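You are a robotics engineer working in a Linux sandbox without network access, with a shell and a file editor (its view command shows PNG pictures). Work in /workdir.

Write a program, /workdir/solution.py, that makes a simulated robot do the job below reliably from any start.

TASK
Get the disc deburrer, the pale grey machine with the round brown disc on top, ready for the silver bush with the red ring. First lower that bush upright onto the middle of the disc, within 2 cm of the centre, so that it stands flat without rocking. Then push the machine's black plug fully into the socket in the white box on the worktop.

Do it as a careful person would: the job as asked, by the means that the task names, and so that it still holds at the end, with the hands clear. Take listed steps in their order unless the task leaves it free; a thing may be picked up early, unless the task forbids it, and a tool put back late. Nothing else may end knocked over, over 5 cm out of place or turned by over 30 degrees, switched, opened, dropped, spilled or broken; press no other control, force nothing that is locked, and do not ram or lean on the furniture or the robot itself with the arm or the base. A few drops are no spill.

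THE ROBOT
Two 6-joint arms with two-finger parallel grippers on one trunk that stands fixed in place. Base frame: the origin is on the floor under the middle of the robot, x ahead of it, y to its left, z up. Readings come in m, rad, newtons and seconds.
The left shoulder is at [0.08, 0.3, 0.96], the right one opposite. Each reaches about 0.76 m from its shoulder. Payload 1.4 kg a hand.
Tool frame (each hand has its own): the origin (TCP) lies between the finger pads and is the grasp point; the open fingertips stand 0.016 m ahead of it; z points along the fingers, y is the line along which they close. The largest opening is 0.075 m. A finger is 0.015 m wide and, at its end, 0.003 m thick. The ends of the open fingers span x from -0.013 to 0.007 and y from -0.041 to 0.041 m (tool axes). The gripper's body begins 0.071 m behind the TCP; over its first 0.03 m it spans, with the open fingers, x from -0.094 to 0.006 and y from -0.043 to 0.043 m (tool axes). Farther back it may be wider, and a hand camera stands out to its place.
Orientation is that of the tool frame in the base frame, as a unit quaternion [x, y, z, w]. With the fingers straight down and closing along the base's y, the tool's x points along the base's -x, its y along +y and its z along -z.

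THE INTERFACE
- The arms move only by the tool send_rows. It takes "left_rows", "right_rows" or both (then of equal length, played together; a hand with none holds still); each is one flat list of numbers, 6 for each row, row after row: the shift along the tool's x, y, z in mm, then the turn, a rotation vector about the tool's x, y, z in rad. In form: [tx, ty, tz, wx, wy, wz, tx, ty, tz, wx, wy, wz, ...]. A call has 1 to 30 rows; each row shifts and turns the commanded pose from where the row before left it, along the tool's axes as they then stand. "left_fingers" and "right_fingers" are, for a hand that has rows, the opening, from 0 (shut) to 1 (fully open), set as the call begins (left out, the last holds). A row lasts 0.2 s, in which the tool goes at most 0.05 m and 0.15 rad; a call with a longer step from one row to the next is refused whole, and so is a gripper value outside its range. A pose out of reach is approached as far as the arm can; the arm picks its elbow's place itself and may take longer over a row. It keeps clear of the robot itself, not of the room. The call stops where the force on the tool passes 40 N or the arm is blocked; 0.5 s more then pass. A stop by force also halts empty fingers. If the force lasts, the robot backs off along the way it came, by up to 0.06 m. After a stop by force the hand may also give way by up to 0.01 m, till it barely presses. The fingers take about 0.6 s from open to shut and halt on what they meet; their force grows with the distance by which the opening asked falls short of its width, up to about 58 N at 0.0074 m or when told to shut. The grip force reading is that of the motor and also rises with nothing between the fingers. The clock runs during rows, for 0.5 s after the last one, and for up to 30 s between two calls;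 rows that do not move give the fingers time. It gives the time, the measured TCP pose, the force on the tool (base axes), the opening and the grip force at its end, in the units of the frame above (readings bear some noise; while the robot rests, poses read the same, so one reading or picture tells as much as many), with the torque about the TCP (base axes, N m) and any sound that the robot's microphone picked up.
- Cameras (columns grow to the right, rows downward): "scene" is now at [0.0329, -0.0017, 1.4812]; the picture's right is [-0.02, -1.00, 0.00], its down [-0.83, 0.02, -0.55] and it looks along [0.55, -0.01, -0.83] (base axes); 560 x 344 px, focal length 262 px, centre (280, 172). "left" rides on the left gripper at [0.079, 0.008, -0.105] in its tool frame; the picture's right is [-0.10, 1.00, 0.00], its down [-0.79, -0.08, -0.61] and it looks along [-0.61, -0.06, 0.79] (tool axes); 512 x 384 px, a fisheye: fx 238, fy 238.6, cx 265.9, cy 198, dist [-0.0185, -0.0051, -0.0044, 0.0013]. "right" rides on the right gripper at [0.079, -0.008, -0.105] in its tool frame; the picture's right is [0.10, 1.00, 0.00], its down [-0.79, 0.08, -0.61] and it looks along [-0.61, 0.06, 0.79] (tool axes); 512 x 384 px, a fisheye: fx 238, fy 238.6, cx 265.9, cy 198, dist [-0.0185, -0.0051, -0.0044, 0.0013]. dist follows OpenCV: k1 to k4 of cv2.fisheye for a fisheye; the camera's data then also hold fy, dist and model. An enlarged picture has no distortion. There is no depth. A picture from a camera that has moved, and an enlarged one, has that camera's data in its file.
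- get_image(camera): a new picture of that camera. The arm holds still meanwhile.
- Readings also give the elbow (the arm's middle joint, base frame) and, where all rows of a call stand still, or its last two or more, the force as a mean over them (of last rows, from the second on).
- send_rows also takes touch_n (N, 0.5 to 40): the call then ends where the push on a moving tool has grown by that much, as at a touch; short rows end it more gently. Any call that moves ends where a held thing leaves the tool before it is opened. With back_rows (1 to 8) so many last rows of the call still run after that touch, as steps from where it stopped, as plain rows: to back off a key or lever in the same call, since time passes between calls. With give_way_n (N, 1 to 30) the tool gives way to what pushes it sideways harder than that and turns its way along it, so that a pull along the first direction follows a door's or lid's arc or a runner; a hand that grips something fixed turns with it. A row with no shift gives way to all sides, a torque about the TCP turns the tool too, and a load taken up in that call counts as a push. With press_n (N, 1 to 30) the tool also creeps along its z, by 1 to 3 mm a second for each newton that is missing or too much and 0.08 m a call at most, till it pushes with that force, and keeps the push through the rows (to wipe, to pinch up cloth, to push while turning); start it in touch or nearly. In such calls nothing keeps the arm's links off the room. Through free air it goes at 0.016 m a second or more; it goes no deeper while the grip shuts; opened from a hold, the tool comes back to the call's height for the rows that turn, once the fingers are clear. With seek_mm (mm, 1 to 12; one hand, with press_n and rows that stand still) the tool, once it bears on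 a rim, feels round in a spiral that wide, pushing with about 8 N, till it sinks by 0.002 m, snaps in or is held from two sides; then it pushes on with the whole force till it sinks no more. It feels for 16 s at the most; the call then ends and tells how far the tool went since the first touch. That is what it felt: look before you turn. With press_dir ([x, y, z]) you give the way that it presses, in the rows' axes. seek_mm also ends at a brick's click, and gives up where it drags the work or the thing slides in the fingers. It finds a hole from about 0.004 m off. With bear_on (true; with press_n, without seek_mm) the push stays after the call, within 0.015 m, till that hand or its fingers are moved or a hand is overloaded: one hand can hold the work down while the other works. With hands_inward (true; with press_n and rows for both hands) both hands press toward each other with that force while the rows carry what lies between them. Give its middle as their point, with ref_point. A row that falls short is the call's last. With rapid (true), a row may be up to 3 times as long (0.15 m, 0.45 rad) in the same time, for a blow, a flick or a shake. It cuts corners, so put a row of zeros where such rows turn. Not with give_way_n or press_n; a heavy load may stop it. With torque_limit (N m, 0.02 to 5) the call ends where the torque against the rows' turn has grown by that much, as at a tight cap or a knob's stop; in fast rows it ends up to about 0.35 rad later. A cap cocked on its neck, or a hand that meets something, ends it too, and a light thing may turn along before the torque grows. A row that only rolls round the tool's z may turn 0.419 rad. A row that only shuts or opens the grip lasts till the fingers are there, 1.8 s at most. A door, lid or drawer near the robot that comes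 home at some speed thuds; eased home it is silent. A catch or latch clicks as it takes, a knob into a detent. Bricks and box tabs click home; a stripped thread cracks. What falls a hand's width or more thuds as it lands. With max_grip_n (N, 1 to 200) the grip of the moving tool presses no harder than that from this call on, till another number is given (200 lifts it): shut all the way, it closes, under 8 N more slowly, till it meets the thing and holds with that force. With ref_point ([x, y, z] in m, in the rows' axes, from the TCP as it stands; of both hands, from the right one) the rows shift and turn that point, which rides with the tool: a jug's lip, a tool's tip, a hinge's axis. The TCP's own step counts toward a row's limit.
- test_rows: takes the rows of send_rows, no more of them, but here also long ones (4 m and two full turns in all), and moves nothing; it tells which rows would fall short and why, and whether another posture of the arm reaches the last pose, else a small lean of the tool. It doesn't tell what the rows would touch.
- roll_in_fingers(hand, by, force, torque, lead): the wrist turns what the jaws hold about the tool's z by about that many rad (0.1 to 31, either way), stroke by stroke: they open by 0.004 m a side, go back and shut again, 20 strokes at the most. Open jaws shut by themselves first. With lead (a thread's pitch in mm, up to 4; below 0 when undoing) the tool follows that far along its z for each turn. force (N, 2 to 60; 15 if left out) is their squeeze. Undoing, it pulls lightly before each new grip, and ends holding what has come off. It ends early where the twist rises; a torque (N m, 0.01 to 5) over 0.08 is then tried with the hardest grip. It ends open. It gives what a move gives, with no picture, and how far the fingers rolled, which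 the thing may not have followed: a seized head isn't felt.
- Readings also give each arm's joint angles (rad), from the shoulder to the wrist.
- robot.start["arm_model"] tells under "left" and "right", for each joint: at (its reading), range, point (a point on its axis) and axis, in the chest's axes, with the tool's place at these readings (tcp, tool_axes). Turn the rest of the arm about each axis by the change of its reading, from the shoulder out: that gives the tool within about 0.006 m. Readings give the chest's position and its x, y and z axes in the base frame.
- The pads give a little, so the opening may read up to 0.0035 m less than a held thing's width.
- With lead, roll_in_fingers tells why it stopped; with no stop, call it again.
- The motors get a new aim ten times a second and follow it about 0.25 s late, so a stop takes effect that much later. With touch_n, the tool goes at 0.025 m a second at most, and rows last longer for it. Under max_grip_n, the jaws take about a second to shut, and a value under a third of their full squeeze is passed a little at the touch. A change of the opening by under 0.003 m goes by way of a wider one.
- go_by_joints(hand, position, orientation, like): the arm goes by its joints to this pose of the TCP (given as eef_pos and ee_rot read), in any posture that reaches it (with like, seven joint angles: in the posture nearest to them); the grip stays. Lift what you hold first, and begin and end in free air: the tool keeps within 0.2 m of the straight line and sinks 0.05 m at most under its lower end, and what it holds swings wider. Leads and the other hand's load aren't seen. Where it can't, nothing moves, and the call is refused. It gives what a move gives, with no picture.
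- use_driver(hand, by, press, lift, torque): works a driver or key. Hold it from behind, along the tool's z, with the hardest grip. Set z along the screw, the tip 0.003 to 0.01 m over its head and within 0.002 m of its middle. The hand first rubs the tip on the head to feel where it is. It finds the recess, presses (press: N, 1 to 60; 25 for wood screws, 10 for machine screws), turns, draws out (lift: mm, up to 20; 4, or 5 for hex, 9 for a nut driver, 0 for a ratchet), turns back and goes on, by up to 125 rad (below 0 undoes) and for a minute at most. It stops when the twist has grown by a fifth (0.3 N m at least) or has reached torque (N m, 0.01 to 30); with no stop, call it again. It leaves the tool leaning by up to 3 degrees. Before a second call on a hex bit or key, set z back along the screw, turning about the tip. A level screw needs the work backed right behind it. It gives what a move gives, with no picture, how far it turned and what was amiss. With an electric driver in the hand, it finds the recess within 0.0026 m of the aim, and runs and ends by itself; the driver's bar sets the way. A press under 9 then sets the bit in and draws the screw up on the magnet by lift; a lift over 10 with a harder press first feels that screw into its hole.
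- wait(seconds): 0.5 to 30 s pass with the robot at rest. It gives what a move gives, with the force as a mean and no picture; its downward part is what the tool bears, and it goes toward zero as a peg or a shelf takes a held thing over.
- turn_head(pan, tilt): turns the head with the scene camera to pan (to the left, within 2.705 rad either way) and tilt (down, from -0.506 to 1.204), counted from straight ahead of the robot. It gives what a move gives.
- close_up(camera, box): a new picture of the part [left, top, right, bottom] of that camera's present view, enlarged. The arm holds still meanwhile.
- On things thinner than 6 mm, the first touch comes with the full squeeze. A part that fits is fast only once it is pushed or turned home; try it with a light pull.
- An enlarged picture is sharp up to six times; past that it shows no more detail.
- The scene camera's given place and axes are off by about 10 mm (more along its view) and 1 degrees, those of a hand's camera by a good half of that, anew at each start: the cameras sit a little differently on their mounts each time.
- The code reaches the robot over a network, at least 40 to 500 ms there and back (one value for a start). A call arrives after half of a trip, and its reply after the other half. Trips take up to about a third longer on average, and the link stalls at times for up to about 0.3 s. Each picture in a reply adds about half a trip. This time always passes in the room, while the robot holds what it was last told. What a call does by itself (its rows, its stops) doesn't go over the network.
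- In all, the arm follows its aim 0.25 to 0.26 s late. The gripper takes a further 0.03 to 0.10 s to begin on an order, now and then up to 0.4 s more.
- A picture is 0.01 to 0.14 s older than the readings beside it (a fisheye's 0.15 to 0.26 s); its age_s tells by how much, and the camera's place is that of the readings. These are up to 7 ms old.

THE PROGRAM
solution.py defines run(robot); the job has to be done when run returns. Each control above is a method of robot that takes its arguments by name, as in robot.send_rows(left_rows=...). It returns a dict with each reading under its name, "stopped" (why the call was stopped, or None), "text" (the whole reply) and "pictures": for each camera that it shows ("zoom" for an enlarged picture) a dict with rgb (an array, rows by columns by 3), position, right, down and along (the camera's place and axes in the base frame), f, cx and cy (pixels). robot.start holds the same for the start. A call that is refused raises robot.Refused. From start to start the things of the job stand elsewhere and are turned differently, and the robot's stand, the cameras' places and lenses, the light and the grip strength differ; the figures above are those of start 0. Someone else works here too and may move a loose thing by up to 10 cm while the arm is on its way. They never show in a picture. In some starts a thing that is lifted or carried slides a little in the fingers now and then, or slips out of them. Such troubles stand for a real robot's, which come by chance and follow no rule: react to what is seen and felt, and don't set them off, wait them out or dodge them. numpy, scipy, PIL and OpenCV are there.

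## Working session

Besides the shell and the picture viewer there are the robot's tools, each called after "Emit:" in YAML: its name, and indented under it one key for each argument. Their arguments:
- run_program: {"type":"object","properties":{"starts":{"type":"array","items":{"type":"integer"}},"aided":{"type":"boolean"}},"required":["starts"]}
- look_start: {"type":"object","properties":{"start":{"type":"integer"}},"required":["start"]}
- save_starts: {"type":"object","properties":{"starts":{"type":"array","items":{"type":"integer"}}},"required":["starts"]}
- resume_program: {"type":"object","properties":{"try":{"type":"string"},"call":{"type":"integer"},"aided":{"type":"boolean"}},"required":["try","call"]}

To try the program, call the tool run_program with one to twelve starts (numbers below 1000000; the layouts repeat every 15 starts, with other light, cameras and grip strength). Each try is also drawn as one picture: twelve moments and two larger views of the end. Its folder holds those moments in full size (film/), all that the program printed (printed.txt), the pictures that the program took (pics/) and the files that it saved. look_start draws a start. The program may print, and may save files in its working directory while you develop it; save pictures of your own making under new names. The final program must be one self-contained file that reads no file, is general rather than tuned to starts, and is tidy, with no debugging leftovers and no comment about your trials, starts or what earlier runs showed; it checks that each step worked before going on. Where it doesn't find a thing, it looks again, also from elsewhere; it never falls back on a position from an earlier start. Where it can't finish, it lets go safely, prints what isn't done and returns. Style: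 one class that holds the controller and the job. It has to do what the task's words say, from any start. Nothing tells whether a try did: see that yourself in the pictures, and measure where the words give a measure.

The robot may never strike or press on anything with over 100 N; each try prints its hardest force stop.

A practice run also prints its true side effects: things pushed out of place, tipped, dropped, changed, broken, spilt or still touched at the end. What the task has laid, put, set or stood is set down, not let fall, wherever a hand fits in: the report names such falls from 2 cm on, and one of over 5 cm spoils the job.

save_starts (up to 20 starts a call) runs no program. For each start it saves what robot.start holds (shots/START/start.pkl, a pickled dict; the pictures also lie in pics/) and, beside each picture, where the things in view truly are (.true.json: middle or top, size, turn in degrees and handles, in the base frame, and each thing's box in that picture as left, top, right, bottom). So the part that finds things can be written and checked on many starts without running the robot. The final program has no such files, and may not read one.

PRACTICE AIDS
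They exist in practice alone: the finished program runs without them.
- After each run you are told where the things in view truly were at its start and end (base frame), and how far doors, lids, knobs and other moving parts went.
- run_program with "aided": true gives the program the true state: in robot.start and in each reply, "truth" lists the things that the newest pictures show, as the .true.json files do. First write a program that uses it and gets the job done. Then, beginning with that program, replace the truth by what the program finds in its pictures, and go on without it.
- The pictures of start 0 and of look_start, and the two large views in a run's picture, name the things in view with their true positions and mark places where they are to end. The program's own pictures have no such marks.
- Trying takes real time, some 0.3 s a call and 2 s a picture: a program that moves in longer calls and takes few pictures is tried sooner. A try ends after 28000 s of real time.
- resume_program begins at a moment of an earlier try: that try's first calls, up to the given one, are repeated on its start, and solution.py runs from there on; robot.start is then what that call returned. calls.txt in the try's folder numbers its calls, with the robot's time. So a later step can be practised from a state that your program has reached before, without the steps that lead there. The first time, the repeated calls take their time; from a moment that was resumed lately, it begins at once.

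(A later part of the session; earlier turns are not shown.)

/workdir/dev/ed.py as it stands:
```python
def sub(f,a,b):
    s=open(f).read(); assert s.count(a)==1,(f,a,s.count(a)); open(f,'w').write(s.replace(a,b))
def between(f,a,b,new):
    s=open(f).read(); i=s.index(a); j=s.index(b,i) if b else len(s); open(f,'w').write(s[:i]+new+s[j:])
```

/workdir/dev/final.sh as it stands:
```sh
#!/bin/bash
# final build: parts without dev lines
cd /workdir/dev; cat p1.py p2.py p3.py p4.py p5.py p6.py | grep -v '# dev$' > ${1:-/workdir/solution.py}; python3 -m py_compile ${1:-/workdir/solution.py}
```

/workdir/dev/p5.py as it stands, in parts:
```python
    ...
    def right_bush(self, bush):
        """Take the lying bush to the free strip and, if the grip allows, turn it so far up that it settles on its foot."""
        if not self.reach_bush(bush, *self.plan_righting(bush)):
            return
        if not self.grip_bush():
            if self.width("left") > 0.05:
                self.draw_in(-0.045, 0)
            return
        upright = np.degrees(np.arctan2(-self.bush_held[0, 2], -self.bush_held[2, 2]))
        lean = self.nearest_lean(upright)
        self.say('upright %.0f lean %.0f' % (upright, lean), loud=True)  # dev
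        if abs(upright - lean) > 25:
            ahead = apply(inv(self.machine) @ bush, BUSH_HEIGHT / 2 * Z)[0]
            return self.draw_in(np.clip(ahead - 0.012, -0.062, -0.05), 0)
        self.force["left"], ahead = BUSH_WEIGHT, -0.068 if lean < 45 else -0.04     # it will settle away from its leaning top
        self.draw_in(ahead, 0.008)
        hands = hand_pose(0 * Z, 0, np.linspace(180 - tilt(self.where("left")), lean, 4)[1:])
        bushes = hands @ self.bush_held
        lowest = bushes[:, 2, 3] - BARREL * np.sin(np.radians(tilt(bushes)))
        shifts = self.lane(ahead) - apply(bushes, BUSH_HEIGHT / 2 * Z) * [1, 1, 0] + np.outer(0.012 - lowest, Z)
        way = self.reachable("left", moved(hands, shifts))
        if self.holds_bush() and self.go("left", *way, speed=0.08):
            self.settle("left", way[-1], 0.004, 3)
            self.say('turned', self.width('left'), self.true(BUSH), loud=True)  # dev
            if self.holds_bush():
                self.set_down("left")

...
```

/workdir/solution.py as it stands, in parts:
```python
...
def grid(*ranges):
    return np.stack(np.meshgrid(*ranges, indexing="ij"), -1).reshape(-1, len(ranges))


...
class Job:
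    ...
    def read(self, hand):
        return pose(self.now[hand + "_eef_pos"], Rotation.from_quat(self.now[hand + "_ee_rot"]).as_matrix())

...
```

```bash
cd /workdir/runs; for s in 0 1 3 4 5 6 7 9 12 13; do echo "== $s"; grep '^\*' 092_start$s/lines.txt | sed -n '/TILTED/,$p' | grep -v STAGED | cut -c1-130; done; grep -h "force on" 092_start{6,7,13}/lines.txt | cut -c1-120; sed -n '/plan righting/,$p' 092_start13/lines.txt | head -40 | cut -c1-150
```

```text
== 0
* 34  67.1 TILTED 0 TRUE [-39. 131.  55.] yaw 108.0 tilt 51
* 42  85.1 bush from head [-47.6 140.4 -80.6] TRUE [-18. 139.  18.] yaw 90.0 tilt 90
* 42  85.1 plan righting 1.7 [0, 0, 0, 0, 20, 0]
* 47 107.0 end 0.0478 TRUE [-79. 151.  18.] yaw -141.0 tilt 90
* 54 123.2 bush from head [-100.1  173.7  -79.3] TRUE [-79. 151.  18.] yaw -141.0 tilt 90
* 54 123.2 plan righting 1.01 [0, 0, -56, -6, 10, 0]
* 69 158.3 bush width 34.3 TRUE [-82. 151.  18.] yaw -148.0 tilt 90
* 69 158.3 upright 100 lean 90
* 73 169.6 drawn in 0.0343 0.0 -1.0 TRUE [-36. 135.  31.] yaw -95.0 tilt 85
* 79 186.3 turned 0.0343 TRUE [-44. 138.  41.] yaw -111.0 tilt 9
* 83 191.9 end 0.0343 TRUE [-46. 139.  32.] yaw -111.0 tilt 11
* 89 203.1 bush from head [-52.1 140.3 -97.8] TRUE [-52. 140.  29.] yaw -114.0 tilt 0
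== 1
* 35  73.8 TILTED 0 TRUE [-38. 124.  54.] yaw 26.0 tilt 41
* 43  92.2 bush from head [-42.  126.1 -80.7] TRUE [-18. 125.  18.] yaw 93.0 tilt 90
* 43  92.2 plan righting 3.63 [0, 0, -3, -6, 25, -10]
* 64 173.8 bush width 33.9 TRUE [-19. 117.  18.] yaw 87.0 tilt 90
* 64 173.8 upright 115 lean 95
* 67 183.5 drawn in 0.0339 0.0 0.0 TRUE [-40. 134.  28.] yaw 90.0 tilt 89
* 72 195.9 turned 0.0339 TRUE [-54. 136.  41.] yaw 30.0 tilt 24
* 76 202.7 end 0.0339 TRUE [-55. 135.  33.] yaw 30.0 tilt 25
* 82 214.5 bush from head [-76.9 140.1 -97.5] TRUE [-82. 136.  29.] yaw 18.0 tilt 0
== 3
* 34  63.2 TILTED 30 TRUE [-31. 129.  58.] yaw -175.0 tilt 53
* 41  79.6 bush from head [-29.5 113.4 -80.7] TRUE [ -5. 121.  18.] yaw -72.0 tilt 90
* 41  79.6 plan righting 4.27 [1, 0, 9, -6, 20, -10]
* 60 122.4 bush width 24.8 TRUE [ -6. 120.  17.] yaw -78.0 tilt 90
* 60 122.4 upright 109 lean 87
* 63 131.7 drawn in 0.0248 0.0 -0.0 TRUE [-34. 138.  23.] yaw -88.0 tilt 90
* 67 141.8 turned 0.0248 TRUE [-38. 139.  47.] yaw -139.0 tilt 23
* 72 148.9 end 0.0248 TRUE [-44. 141.  33.] yaw -138.0 tilt 26
* 78 159.1 bush from head [-62.3 139.7 -98.4] TRUE [-67. 139.  29.] yaw -141.0 tilt 0
== 4
* 33  59.7 TILTED -90 TRUE [  7. 160.  89.] yaw 55.0 tilt 56
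* 40  72.5 bush from head [-13.7 175.8 -80.2] TRUE [-43. 179.  18.] yaw 83.0 tilt 90
* 40  72.5 plan righting 1.37 [1, 180, -5, 0, 85, 0]
* 50  98.5 bush width 25.0 TRUE [-43. 179.  17.] yaw 84.0 tilt 90
* 50  98.5 upright -5 lean 6
* 54 106.3 drawn in 0.025 0.0 -1.0 TRUE [-65. 142.  32.] yaw 89.0 tilt 91
* 59 121.7 turned 0.025 TRUE [-65. 138.  39.] yaw 95.0 tilt 16
* 65 128.8 end 0.025 TRUE [-68. 139.  32.] yaw 95.0 tilt 15
* 71 144.6 bush from head [-54.9 137.5 -97.6] TRUE [-55. 138.  29.] yaw 100.0 tilt 0
== 5
* 36  70.0 TILTED 180 TRUE [ -6. 136.  75.] yaw -49.0 tilt 44
* 43  82.8 bush from head [ -6.  136.2 -79.6] TRUE [-34. 136.  18.] yaw -92.0 tilt 90
* 43  82.8 plan righting 1.4 [0, 180, 0, 0, 90, 0]
* 54 111.6 bush width 34.1 TRUE [-34. 139.  18.] yaw -90.0 tilt 90
* 54 111.6 upright 0 lean 18
* 59 120.4 drawn in 0.0341 0.0 -1.0 TRUE [-71. 140.  28.] yaw -90.0 tilt 90
* 64 134.8 turned 0.0341 TRUE [-69. 138.  36.] yaw -38.0 tilt 22
* 69 142.2 end 0.0341 TRUE [-71. 138.  33.] yaw -38.0 tilt 21
* 76 159.7 bush from head [-48.1 141.4 -96.7] TRUE [-48. 141.  29.] yaw -26.0 tilt 0
== 6
* 35  68.0 TILTED 200 TRUE [-12. 137.  73.] yaw 107.0 tilt 40
* 42  81.7 bush from head [-12.3 171.6 -80.4] TRUE [-33. 184.  17.] yaw -110.0 tilt 90
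* 42  81.7 plan righting 4.86 [2, 180, 58, -12, 40, 0]
* 55 122.0 bush width 57.4 TRUE [-36. 184.  18.] yaw -120.0 tilt 90
* 59 132.0 drawn in 0.0574 0.015 64.0 TRUE [-52. 154.  18.] yaw -99.0 tilt 92
* 59 132.0 end 0.0574 TRUE [-52. 154.  18.] yaw -99.0 tilt 92
* 61 136.3 SEND left False stopped in row 7 (left hand): the force on the tool passed its limit at 40 N (the rea []
* 66 146.8 bush from head [-49.6 136.3 -80.2] TRUE [-67. 159.  18.] yaw -133.0 tilt 90
* 66 146.8 plan righting 0.67 [0, 180, -42, 0, 90, 0]
* 79 180.2 bush width 33.8 TRUE [-69. 157.  17.] yaw -132.0 tilt 90
* 79 180.2 upright -0 lean 9
* 83 190.7 drawn in 0.0338 0.0 -2.0 TRUE [-71. 139.  27.] yaw -86.0 tilt 91
* 88 206.5 turned 0.0338 TRUE [-72. 135.  34.] yaw -174.0 tilt 12
* 94 215.0 end 0.0338 TRUE [-71. 136.  32.] yaw -174.0 tilt 11
*101 233.6 bush from head [-66.1 131.7 -97.2] TRUE [-63. 135.  29.] yaw -174.0 tilt 0
== 7
* 36  62.8 TILTED -120 TRUE [-37. 150.  97.] yaw 180.0 tilt 50
* 43  74.4 bush from head [-56.2 249.4 -80.6] TRUE [-82. 249.  18.] yaw 91.0 tilt 90
* 43  74.4 plan righting 1.48 [0, 180, 1, 0, 85, 0]
* 56 104.0 bush width 34.0 TRUE [-82. 250.  17.] yaw 91.0 tilt 90
* 56 104.0 upright -4 lean 7
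* 57 106.8 SEND left False stopped in row 7 (left hand): the held thing left the tool; the commanded pose is now []
* 57 106.8 drawn in 0.0 0.0 2.0 TRUE [-75. 243.  17.] yaw 90.0 tilt 90
* 57 106.8 end 0.0 TRUE [-75. 243.  17.] yaw 90.0 tilt 90
* 63 117.8 bush from head [-49.4 243.1 -79.8] TRUE [-75. 243.  17.] yaw 90.0 tilt 90
* 63 117.8 plan righting 1.4 [0, 180, 0, 0, 85, 0]
* 76 146.5 bush width 34.0 TRUE [-75. 244.  17.] yaw 90.0 tilt 90
* 76 146.5 upright -4 lean 7
* 79 154.0 SEND left False stopped in row 1 (left hand): the held thing left the tool; the commanded pose is now []
* 79 154.0 drawn in 0.0 0.0 1.0 TRUE [-62. 179.  18.] yaw -89.0 tilt 90
* 79 154.0 end 0.0 TRUE [-62. 179.  18.] yaw -89.0 tilt 90
* 85 164.6 bush from head [-35.1 179.3 -80.2] TRUE [-62. 179.  18.] yaw -89.0 tilt 90
* 85 164.6 plan righting 1.11 [0, 180, 13, 12, 90, 0]
* 96 192.8 bush width 34.0 TRUE [-64. 180.  17.] yaw -76.0 tilt 90
* 96 192.8 upright 0 lean 7
*100 200.7 drawn in 0.0337 0.0 -2.0 TRUE [-76. 138.  25.] yaw -90.0 tilt 94
*105 215.8 turned 0.0337 TRUE [-77. 136.  34.] yaw -99.0 tilt 14
*110 221.8 end 0.0337 TRUE [-78. 137.  32.] yaw -99.0 tilt 14
*117 239.7 bush from head [-66.2 135.9 -98. ] TRUE [-66. 136.  29.] yaw -98.0 tilt 0
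== 9
* 34  57.6 TILTED -20 TRUE [-38. 139.  53.] yaw 178.0 tilt 37
* 42  74.1 bush from head [-47.  142.5 -79.8] TRUE [-19. 133.  18.] yaw -108.0 tilt 90
* 42  74.1 plan righting 2.73 [0, 0, -17, 0, 40, 0]
* 55 142.1 bush width 34.1 TRUE [-18. 134.  17.] yaw -107.0 tilt 90
* 55 142.1 upright 130 lean 95
* 59 148.1 drawn in 0.0341 0.0 -3.0 TRUE [-48. 145.  18.] yaw -94.0 tilt 90
* 59 148.1 end 0.0341 TRUE [-48. 145.  18.] yaw -94.0 tilt 90
* 65 165.2 bush from head [-78.1 148.1 -79.7] TRUE [-49. 147.  18.] yaw -92.0 tilt 90
* 65 165.2 plan righting 1.84 [0, 0, -1, 0, 25, 0]
* 78 227.9 bush width 34.1 TRUE [-49. 148.  17.] yaw -87.0 tilt 90
* 78 227.9 upright 114 lean 95
* 82 234.8 drawn in 0.0341 0.0 -2.0 TRUE [-38. 142.  29.] yaw -125.0 tilt 88
* 88 249.2 turned 0.0341 TRUE [-44. 145.  42.] yaw -174.0 tilt 19
* 92 254.1 end 0.0341 TRUE [-45. 146.  33.] yaw -174.0 tilt 21
* 98 264.3 bush from head [-64.2 148.3 -96.1] TRUE [-64. 148.  29.] yaw -174.0 tilt 0
== 12
* 36  64.3 TILTED -135 TRUE [-14. 154.  94.] yaw -77.0 tilt 57
* 37  65.9 SEND left True None ['heard: thud']
* 58 220.3 GAVE UP the bush is not to be seen
== 13
* 36  62.4 TILTED 170 TRUE [  6. 121.  55.] yaw 149.0 tilt 32
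* 37  63.5 SEND left False stopped in row 1 (left hand): the force on the tool passed its limit at 40 N (the rea []
* 43  74.2 bush from head [ 16.8 133.4 -79.9] TRUE [ 22. 165.  18.] yaw 180.0 tilt 90
* 43  74.2 plan righting 16.56 [2, 180, 10, 12, 50, 10]
* 52 132.2 end 0.0717 TRUE [ 22. 165.  18.] yaw 180.0 tilt 90
* 59 148.7 bush from head [ 16.7 133.4 -79.9] TRUE [ 22. 165.  18.] yaw 180.0 tilt 90
* 59 148.7 plan righting 17.18 [2, 180, 10, 12, 50, 10]
* 71 210.8 end 0.0717 TRUE [ 22. 165.  18.] yaw 180.0 tilt 90
* 78 227.3 bush from head [ 16.4 133.4 -80. ] TRUE [ 22. 165.  18.] yaw 180.0 tilt 90
* 78 227.3 plan righting 18.7 [2, 180, 16, 18, 60, 10]
* 89 286.4 end 0.0746 TRUE [ 22. 165.  18.] yaw 180.0 tilt 90
* 96 304.4 bush from head [ 16.5 133.4 -80. ] TRUE [ 22. 165.  18.] yaw 180.0 tilt 90
* 96 304.4 plan righting 17.52 [2, 180, 10, 12, 50, 10]
* 97 347.9 GAVE UP dev time cap
* 61 136.3 SEND left False stopped in row 7 (left hand): the force on the tool passed its limit at 40 N (the rea []
* 36  62.8 SEND left False stopped in row 14 (left hand): the force on the tool passed its limit at 48 N (the re []
* 37  63.5 SEND left False stopped in row 1 (left hand): the force on the tool passed its limit at 40 N (the rea []
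* 43  74.2 plan righting 16.56 [2, 180, 10, 12, 50, 10]
  46 123.3 settle left 2.6 1 [ 0.  -1.1  2.4 -0.2 -0.2 -0.3] lead [ -2.2   0.4 -10.9   0.5   1.7   1.3]
  48 124.9 bush 0.70 1.00
  48 124.9 bush shift [1.4 4.2 2.8] tilt 90.8 TRUE [ 22. 165.  18.] yaw 180.0 tilt 90
  50 128.1 settle left 2.6 2 [ 0.2 -1.8 -1.9  0.1  0.2  0.1] lead [-2.3  5.3 -7.1  0.4  1.4  1.2]
  52 132.2 settle left 24.3 1 [ 6.5 -6.  22.7 -1.6 -2.7 -0.5] lead [-11.3  11.1 -41.7   2.8   6.4   1.1]
* 52 132.2 end 0.0717 TRUE [ 22. 165.  18.] yaw 180.0 tilt 90
  58 148.7 bearings left True 0.81 1.00 [ 0.1 -0.2 -0.3  0.   0.   0. ]
* 59 148.7 bush from head [ 16.7 133.4 -79.9] TRUE [ 22. 165.  18.] yaw 180.0 tilt 90
* 59 148.7 plan righting 17.18 [2, 180, 10, 12, 50, 10]
  65 202.3 settle left 5.6 4 [ 1.2 -1.5  5.3 -0.2 -0.4 -0. ] lead [-2.4  2.4 -0.1  0.1  0.5  1.3]
  67 204.0 bush 0.68 1.00
  67 204.0 bush shift [2.2 5.  3.7] tilt 90.6 TRUE [ 22. 165.  18.] yaw 180.0 tilt 90
  69 206.9 settle left 1.9 2 [-0.3 -0.5 -1.8  0.2  0.1  0.1] lead [ 0.1  4.9  8.2 -0.5 -0.1  1.1]
  71 210.8 settle left 18.2 1 [ 6.8 -1.5 16.8 -0.9 -2.1 -0.1] lead [ -9.3   5.8 -33.4   2.    4.8   0.9]
* 71 210.8 end 0.0717 TRUE [ 22. 165.  18.] yaw 180.0 tilt 90
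  77 227.3 bearings left True 0.82 1.00 [ 0.  0. -0.  0. -0.  0.]
* 78 227.3 bush from head [ 16.4 133.4 -80. ] TRUE [ 22. 165.  18.] yaw 180.0 tilt 90
* 78 227.3 plan righting 18.7 [2, 180, 16, 18, 60, 10]
  82 274.9 settle left 1.2 1 [-0.  -1.1 -0.6 -0.1  0.3 -0.4] lead [-2.1  0.6 -8.6  0.6  1.5  1.5]
  84 276.7 bush 0.71 1.00
  84 276.7 bush shift [1.1 5.  2.4] tilt 90.3 TRUE [ 22. 165.  18.] yaw 180.0 tilt 90
  87 281.4 settle left 3.4 3 [-0.1  0.5 -3.3  0.2  0.1  0.1] lead [-3.   6.1  0.   0.4  1.2  1.3]
  89 286.4 settle left 31.6 1 [ 9.5 -5.7 29.6 -2.7 -4.7  0.5] lead [-18.3  10.1 -54.5   4.3   9.6  -0.2]
* 89 286.4 end 0.0746 TRUE [ 22. 165.  18.] yaw 180.0 tilt 90
  95 304.4 bearings left True 0.82 1.00 [ 0.3  0.  -0.4 -0.   0.  -0. ]
* 96 304.4 bush from head [ 16.5 133.4 -80. ] TRUE [ 22. 165.  18.] yaw 180.0 tilt 90
* 96 304.4 plan righting 17.52 [2, 180, 10, 12, 50, 10]
* 97 347.9 GAVE UP dev time cap
```

```bash
cd /workdir/dev
sed -i 's/-0.068 if lean < 45 else -0.04     # it will/-0.068 if lean < 45 else -0.035    # it will/' p5.py; bash final.sh; cd /workdir; awk 'length>130{print FILENAME": "FNR": "length}' solution.py; python3 -m pyflakes solution.py 2>&1 | head; grep -n "dev\b\|self.say\|self.tag\|truth\|open(" solution.py; wc -l solution.py
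python3 - <<'E'
import re,ast
s=open('/workdir/solution.py').read(); t=ast.parse(s)
names=[n.name for n in ast.walk(t) if isinstance(n,ast.FunctionDef)]+[x.id for n in t.body if isinstance(n,ast.Assign) for tt in n.targets for x in ast.walk(tt) if isinstance(x,ast.Name)]
print([n for n in names if len(re.findall(r'\b'+n+r'\b',s))<2])
E
sed -n '/the bush (left hand)/,/def set_bush/p' solution.py; tail -45 solution.py; head -14 solution.py
```

```text
solution.py: 1074: 132
python3.13: No module named pyflakes
1648 solution.py
['__init__']
    # ------------------------------------------------------------ the bush (left hand)

    def machine_bearings(self):
        corners = apply(self.machine, grid((-0.08, 0.08), (-0.085, 0.085), (-0.06, 0)))
        return self.bearings("left", self.hand_view("left", corners, 0.02), find_machine, self.machine, 0.56) is not None

    def bush_from_head(self):
        """The bush as the head sees it, on or round the machine, or None."""
        for side in (0.1, 0.25, -0.1):
            centre = at(self.machine) + [-0.03, side, -0.06]
            cam = self.head_view(centre, 0.45)
            cam["screens"] = self.screens("case", "bin")
            for lying, step in ((False, 0.002), (True, 0.003)):
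                poses = bush_poses(cam, self.surface(centre, 0.2, step), lying)
                found = find_bush(cam, poses, spread((0.01, 0.01, 0.003), (2, 2, 5)))
                if found["score"] > 0.58:
                    return found["pose"]

    def locate_bush(self):
        """Search for the bush with the hand aside, where it takes its bearings from the machine."""
        for place, azimuth in (([-0.18, 0.22, 0.12], -25), ([-0.2, 0.38, 0.14], -35), ([-0.22, 0.1, 0.16], 0)):
            self.go("left", self.reachable("left", hand_pose(at(self.machine) + place, azimuth, 45)))
            self.machine_bearings()
            if place[1] > 0.3:                      # from here the hand does not hide the bin, which may have been shifted
                self.note_bin(self.head_view(at(self.machine) + 0.1 * Y, 0.7))
            bush = self.bush_from_head()
            if bush is not None:
                return bush
        raise RuntimeError("the bush is not to be seen")

    def centred(self, bush):
        return bush is not None and norm(at(bush) - at(self.machine)) < 0.015 and tilt(bush) < 8

    def bush_at_hand(self, expected, span, degrees):
        """The bush as the left camera sees it, near an expected pose, or None."""
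        cam = self.hand_view("left", apply(expected, np.outer((0, BUSH_HEIGHT), Z)), 0.025 + span)
        cam["screens"] += self.screens("bin") * int(tilt(expected) > 45)
        offsets, turns = np.linspace(-span, span, 13), np.radians(np.linspace(-degrees, degrees, 7))
        middle = pose(BUSH_HEIGHT / 2 * Z)
        poses = moved(expected @ middle, grid(offsets, offsets, offsets)[:, None], np.outer(turns, self.where("left")[:3, 1]))
        found = find_bush(cam, poses.reshape(-1, 4, 4) @ inv(middle), spread(0.006, 3))
        return found["pose"] if found["score"] > 0.45 else None

    def hidden(self, grips, bush, rises=(0.07, 0.03)):
        """How much of the bush the machine and the bin hide from the left camera on its way down to these grips."""
        eyes = at(grips @ self.mount["left"]) + np.outer(rises, Z)[:, None]
        points = apply(bush, np.outer(np.linspace(0, BUSH_HEIGHT, 5), Z))
        return np.any([shades(screen, eyes, points, 0.01) for screen in self.screens("case", "bin")], 0).mean((0, 2))

    def plan_bush(self, bush):
        """The hand's pose on the bush, from which it also reaches the disc, and its opening. The fingers go on the barrel,
        or in a tight place with their tips on the neck."""
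        holds = np.array([(0.025, 0.003, 0.05, 0), (0.031, 0.003, 0.05, 0)] + [(0.05, 0.008, 0.038, r) for r in range(-20, 21, 10)])
        hold, azimuth, lean = np.meshgrid(np.arange(len(holds)), np.arange(-95, 61, 5), np.arange(10, 71, 5), indexing="ij")
        height, back, opening, roll = np.moveaxis(holds[hold], -1, 0)
        grips, ends = [hand_pose(at(P) + height[..., None] * Z, azimuth, lean, r) @ pose(-back[..., None] * Z)
                       for P, r in ((bush, roll), (self.machine, 0))]
        cost = self.strain("left", grips, opening + 0.004, self.machine[2, 3] + 0.025 - bush[2, 3])
        cost += self.strain("left", ends, 0.054).min(1, keepdims=True)
        cost += (azimuth / 250) ** 2 + ((lean - 45) / 45) ** 2 + (height - 0.025) / 0.02 + (roll / 15) ** 2
        grips = grips.reshape(-1, 4, 4)
        best = np.argmin(cost.ravel() + 2 * self.hidden(grips, bush) + self.repetition(grips))
        return grips[best], opening.flat[best]

    def lane(self, ahead):
        """A place on the free strip of worktop beside the machine, so far ahead of the disc's middle."""
        return apply(self.machine, np.array([ahead, 0.143, self.table - self.machine[2, 3]]))

    def nearest_lean(self, lean):
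        """How near the hand can come to this lean at the front of the free strip, where its camera clears the worktop's edge."""
        places = np.array([self.lane(-0.075), self.lane(-0.047)]) + 0.03 * Z
        return np.clip(lean, *180 - tilt(self.reachable("left", hand_pose(places, 0, np.array([0, 95])))))

    def plan_righting(self, bush):
        """The hand's pose on the barrel, the neck or the ends of the lying bush, and its opening. Best is a steep or a level
        grip, from which the wrist can turn the bush upright; any other serves to take it to a better place."""
        holds = np.array([(0.021, 0.048, 0, 20, 0), (0.052, 0.041, 0, 15, 0.7), (BUSH_HEIGHT / 2, 0.068, 90, 9, 0.3)])
        hold, back, askew, lean, roll = grid(range(3), (0, 180), range(-24, 25, 6), range(0, 91, 5), range(-20, 21, 10)).T
        height, opening, swivel, play, drawback = holds[hold.astype(int)].T
        azimuth, opening = heading(bush[:3, 2]) + swivel + back + askew, opening + 0.0003 * np.abs(askew)
        grips = hand_pose(apply(bush, np.outer(height, Z)), azimuth, lean, roll) @ pose([0.002, 0, -0.007])
        short = np.where(swivel, 90, lean + 90 - back - self.nearest_lean(lean + 90 - back))
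        cost = self.strain("left", grips, opening, 0.03, 0.15) + (askew ** 2 + roll ** 2) / play ** 2 + drawback
        cost += np.minimum((short / 18) ** 2, 2 + ((lean - 40) / 25) ** 2) + 15 * self.hidden(grips, bush, [0.07]) ** 2
        best = np.argmin(cost + 2 * self.repetition(grips))
        if cost[best] > 25:
            raise RuntimeError("the bush lies where the hand cannot get at it")
        return grips[best], opening[best]

    def reach_bush(self, bush, grip, opening):
        """Bring the open fingers round the bush, looking at it on the way down. Tells whether they got there."""
        level = tilt(grip) < 108                    # then the camera ends below the worktop: the hand looks more steeply
        looking = pose(0 * Z, about(Y, 30 * level))
        above = moved(grip @ looking, max(0.07, self.table + 0.16 - grip[2, 3]) * Z)
        self.go("left", self.reachable("left", above, margin=0.2), opening=opening)
        looks = 1 if level or self.hidden(grip[None], bush, [0.03])[0] > 0.7 else 2
        for rise, span in ((0.07, 0.014), (0.03, 0.008))[:looks]:
            hover = self.reachable("left", raised(grip @ looking, rise), margin=0.2)
            self.go("left", hover, speed=0.08)
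            if self.settle("left", hover, (0.002, 0.002, 0.004), 4) > 0.01:
                break
            seen = self.bush_at_hand(bush, span, 3)
            if seen is None:
                break
            shift = apply(seen, BUSH_HEIGHT / 2 * Z) - apply(bush, BUSH_HEIGHT / 2 * Z)
            bush, grip = moved(bush, shift), moved(grip, shift)
            self.settle("left", moved(hover, shift), (0.002, 0.002, 0.008), 3)
        else:
            if level:
                self.go("left", self.reachable("left", raised(grip, 0.035)), speed=0.08)
            self.settle("left", self.reachable("left", raised(grip, 0.012)), (0.002, 0.002, 0.005), 3)
            if self.settle("left", self.reachable("left", grip), 0.002) < 0.008:
                self.bush_held = inv(self.where("left")) @ bush
                return True
        self.tried.append(grip)
        return False

    def holds_bush(self):
        return 2 * NECK - 0.006 < self.width("left") < 2 * BARREL + 0.003

    def grip_bush(self):
        """Shut the fingers, whose pads turn the bush into line with them. Tells whether they hold it by its sides."""
        self.fingers("left", 0)
        axis = self.bush_held[:3, 2]
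        self.bush_held = moved(np.eye(4), 0, self.holds_bush() * np.cross(axis, unit(axis * [1, 0, 1]))) @ self.bush_held
        return self.holds_bush()

    def draw_in(self, ahead, rise):
        """Take the held bush, low over the worktop, to a place on the free strip. The hand comes to point ahead, or if it
        has the bush by its ends, turns that as far along the strip as it can."""
        here, middle = moved(self.where("left"), rise * Z), pose(apply(self.bush_held, BUSH_HEIGHT / 2 * Z))
        aside, turns = grid((-0.015, 0, 0.015), np.radians(np.arange(-90, 91, 5))).T
        shifts = (self.lane(ahead) - at(here @ middle)) * [1, 1, 0] + np.outer(aside, Y)
        goals = moved(here @ middle, shifts, np.outer(turns, Z)) @ inv(middle)
        along, across = (goals @ self.bush_held)[:, :2, 2].T
        astray = 8 * across ** 2 - along if self.width("left") > 0.05 else (azimuth_of(goals) / 10) ** 2
        best = np.argmin(self.strain("left", goals, self.width("left") + 0.012, 0.03, 0.15) + astray + 40 * np.abs(aside))
        way = self.reachable("left", np.array([here, moved(here, shifts[best] * Y), goals[best]]))
        if self.go("left", *way, speed=0.05):
            self.settle("left", way[-1], 0.005, 3)

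    def right_bush(self, bush):
        """Take the lying bush to the free strip and, if the grip allows, turn it so far up that it settles on its foot."""
        if not self.reach_bush(bush, *self.plan_righting(bush)):
            return
        if not self.grip_bush():
            if self.width("left") > 0.05:
                self.draw_in(-0.045, 0)
            return
        upright = np.degrees(np.arctan2(-self.bush_held[0, 2], -self.bush_held[2, 2]))
        lean = self.nearest_lean(upright)
        if abs(upright - lean) > 25:
            ahead = apply(inv(self.machine) @ bush, BUSH_HEIGHT / 2 * Z)[0]
            return self.draw_in(np.clip(ahead - 0.012, -0.062, -0.05), 0)
        self.force["left"], ahead = BUSH_WEIGHT, -0.068 if lean < 45 else -0.035    # it will settle away from its leaning top
        self.draw_in(ahead, 0.008)
        hands = hand_pose(0 * Z, 0, np.linspace(180 - tilt(self.where("left")), lean, 4)[1:])
        bushes = hands @ self.bush_held
        lowest = bushes[:, 2, 3] - BARREL * np.sin(np.radians(tilt(bushes)))
        shifts = self.lane(ahead) - apply(bushes, BUSH_HEIGHT / 2 * Z) * [1, 1, 0] + np.outer(0.012 - lowest, Z)
        way = self.reachable("left", moved(hands, shifts))
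        if self.holds_bush() and self.go("left", *way, speed=0.08):
            self.settle("left", way[-1], 0.004, 3)
            if self.holds_bush():
                self.set_down("left")

    def set_bush(self):
            self.step_back()
            if self.sunk() > (0.015 if self.snapped else 0.018):
                return
        raise RuntimeError("the plug is not in its socket")

    # ------------------------------------------------------------ the job

    def work(self):
        self.survey()
        self.calibrate("left", 1)
        self.stand_bush()
        self.done.add("bush")
        self.park("left")
        self.calibrate("right", -1)
        self.plug_up()
        self.done.add("plug")
        self.park("right")
        if not self.centred(self.bush_from_head()):
            self.done.remove("bush")
            self.stand_bush()
            self.done.add("bush")
            self.park("left")

    def withdraw(self):
        """Set down what the hands still hold, and take them clear."""
        for hand in self.arm:
            self.unload(hand)
            self.let_go(hand)
            self.park(hand)

    def run(self):
        try:
            self.work()
            print("The bush stands on the middle of the disc, and the plug is in its socket.")
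        except Exception as trouble:
            steps = dict(bush="standing the bush on the disc", plug="pushing the plug into its socket")
            left = "; ".join(text for step, text in steps.items() if step not in self.done)
            print(f"Stopped: {trouble}. Not done: {left or 'the last check'}.")
            if self.boxes:
                with contextlib.suppress(self.robot.Refused):
                    self.withdraw()


def run(robot):
    Job(robot).run()
"""Stand the red-ringed bush on the deburrer's disc, then push the deburrer's plug into its socket."""
import contextlib
import itertools

import cv2
import numpy as np
from numpy.linalg import inv, norm
from scipy.linalg import block_diag
from scipy.spatial import ConvexHull
from scipy.spatial.transform import Rotation

X, Y, Z = np.eye(3)
DARK, BRIGHT, EITHER, LINE, RED = 1, -1, 0, 2, 3    # what an outline's inside is like; LINE is a thin dark line
NOTHING = dict(pose=None, score=0.0, shown=0.0, merits=0.0)
```

```bash
cd /workdir/dev; cat > e.py <<'E'
from ed import *
sub('p5.py','''        holds = np.array([(0.025, 0.003, 0.05, 0), (0.031, 0.003, 0.05, 0)] + [(0.05, 0.008, 0.038, r) for r in range(-20, 21, 10)])
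''','''        holds = np.vstack([grid((0.025, 0.031), [0.003], [0.05], [0]), grid([0.05], [0.008], [0.038], range(-20, 21, 10))])
''')
E
python3 e.py; bash final.sh; cd /workdir; python3 - <<'E'
import solution as S, numpy as np
print(np.vstack([S.grid((0.025, 0.031), [0.003], [0.05], [0]), S.grid([0.05], [0.008], [0.038], range(-20, 21, 10))]))
E
awk 'length>130' solution.py; rm -rf __pycache__; mkdir -p dev/old/v93; cp solution.py dev/p?.py dev/old/v93/
```

```text
[[ 2.5e-02  3.0e-03  5.0e-02  0.0e+00]
 [ 3.1e-02  3.0e-03  5.0e-02  0.0e+00]
 [ 5.0e-02  8.0e-03  3.8e-02 -2.0e+01]
 [ 5.0e-02  8.0e-03  3.8e-02 -1.0e+01]
 [ 5.0e-02  8.0e-03  3.8e-02  0.0e+00]
 [ 5.0e-02  8.0e-03  3.8e-02  1.0e+01]
 [ 5.0e-02  8.0e-03  3.8e-02  2.0e+01]]
```

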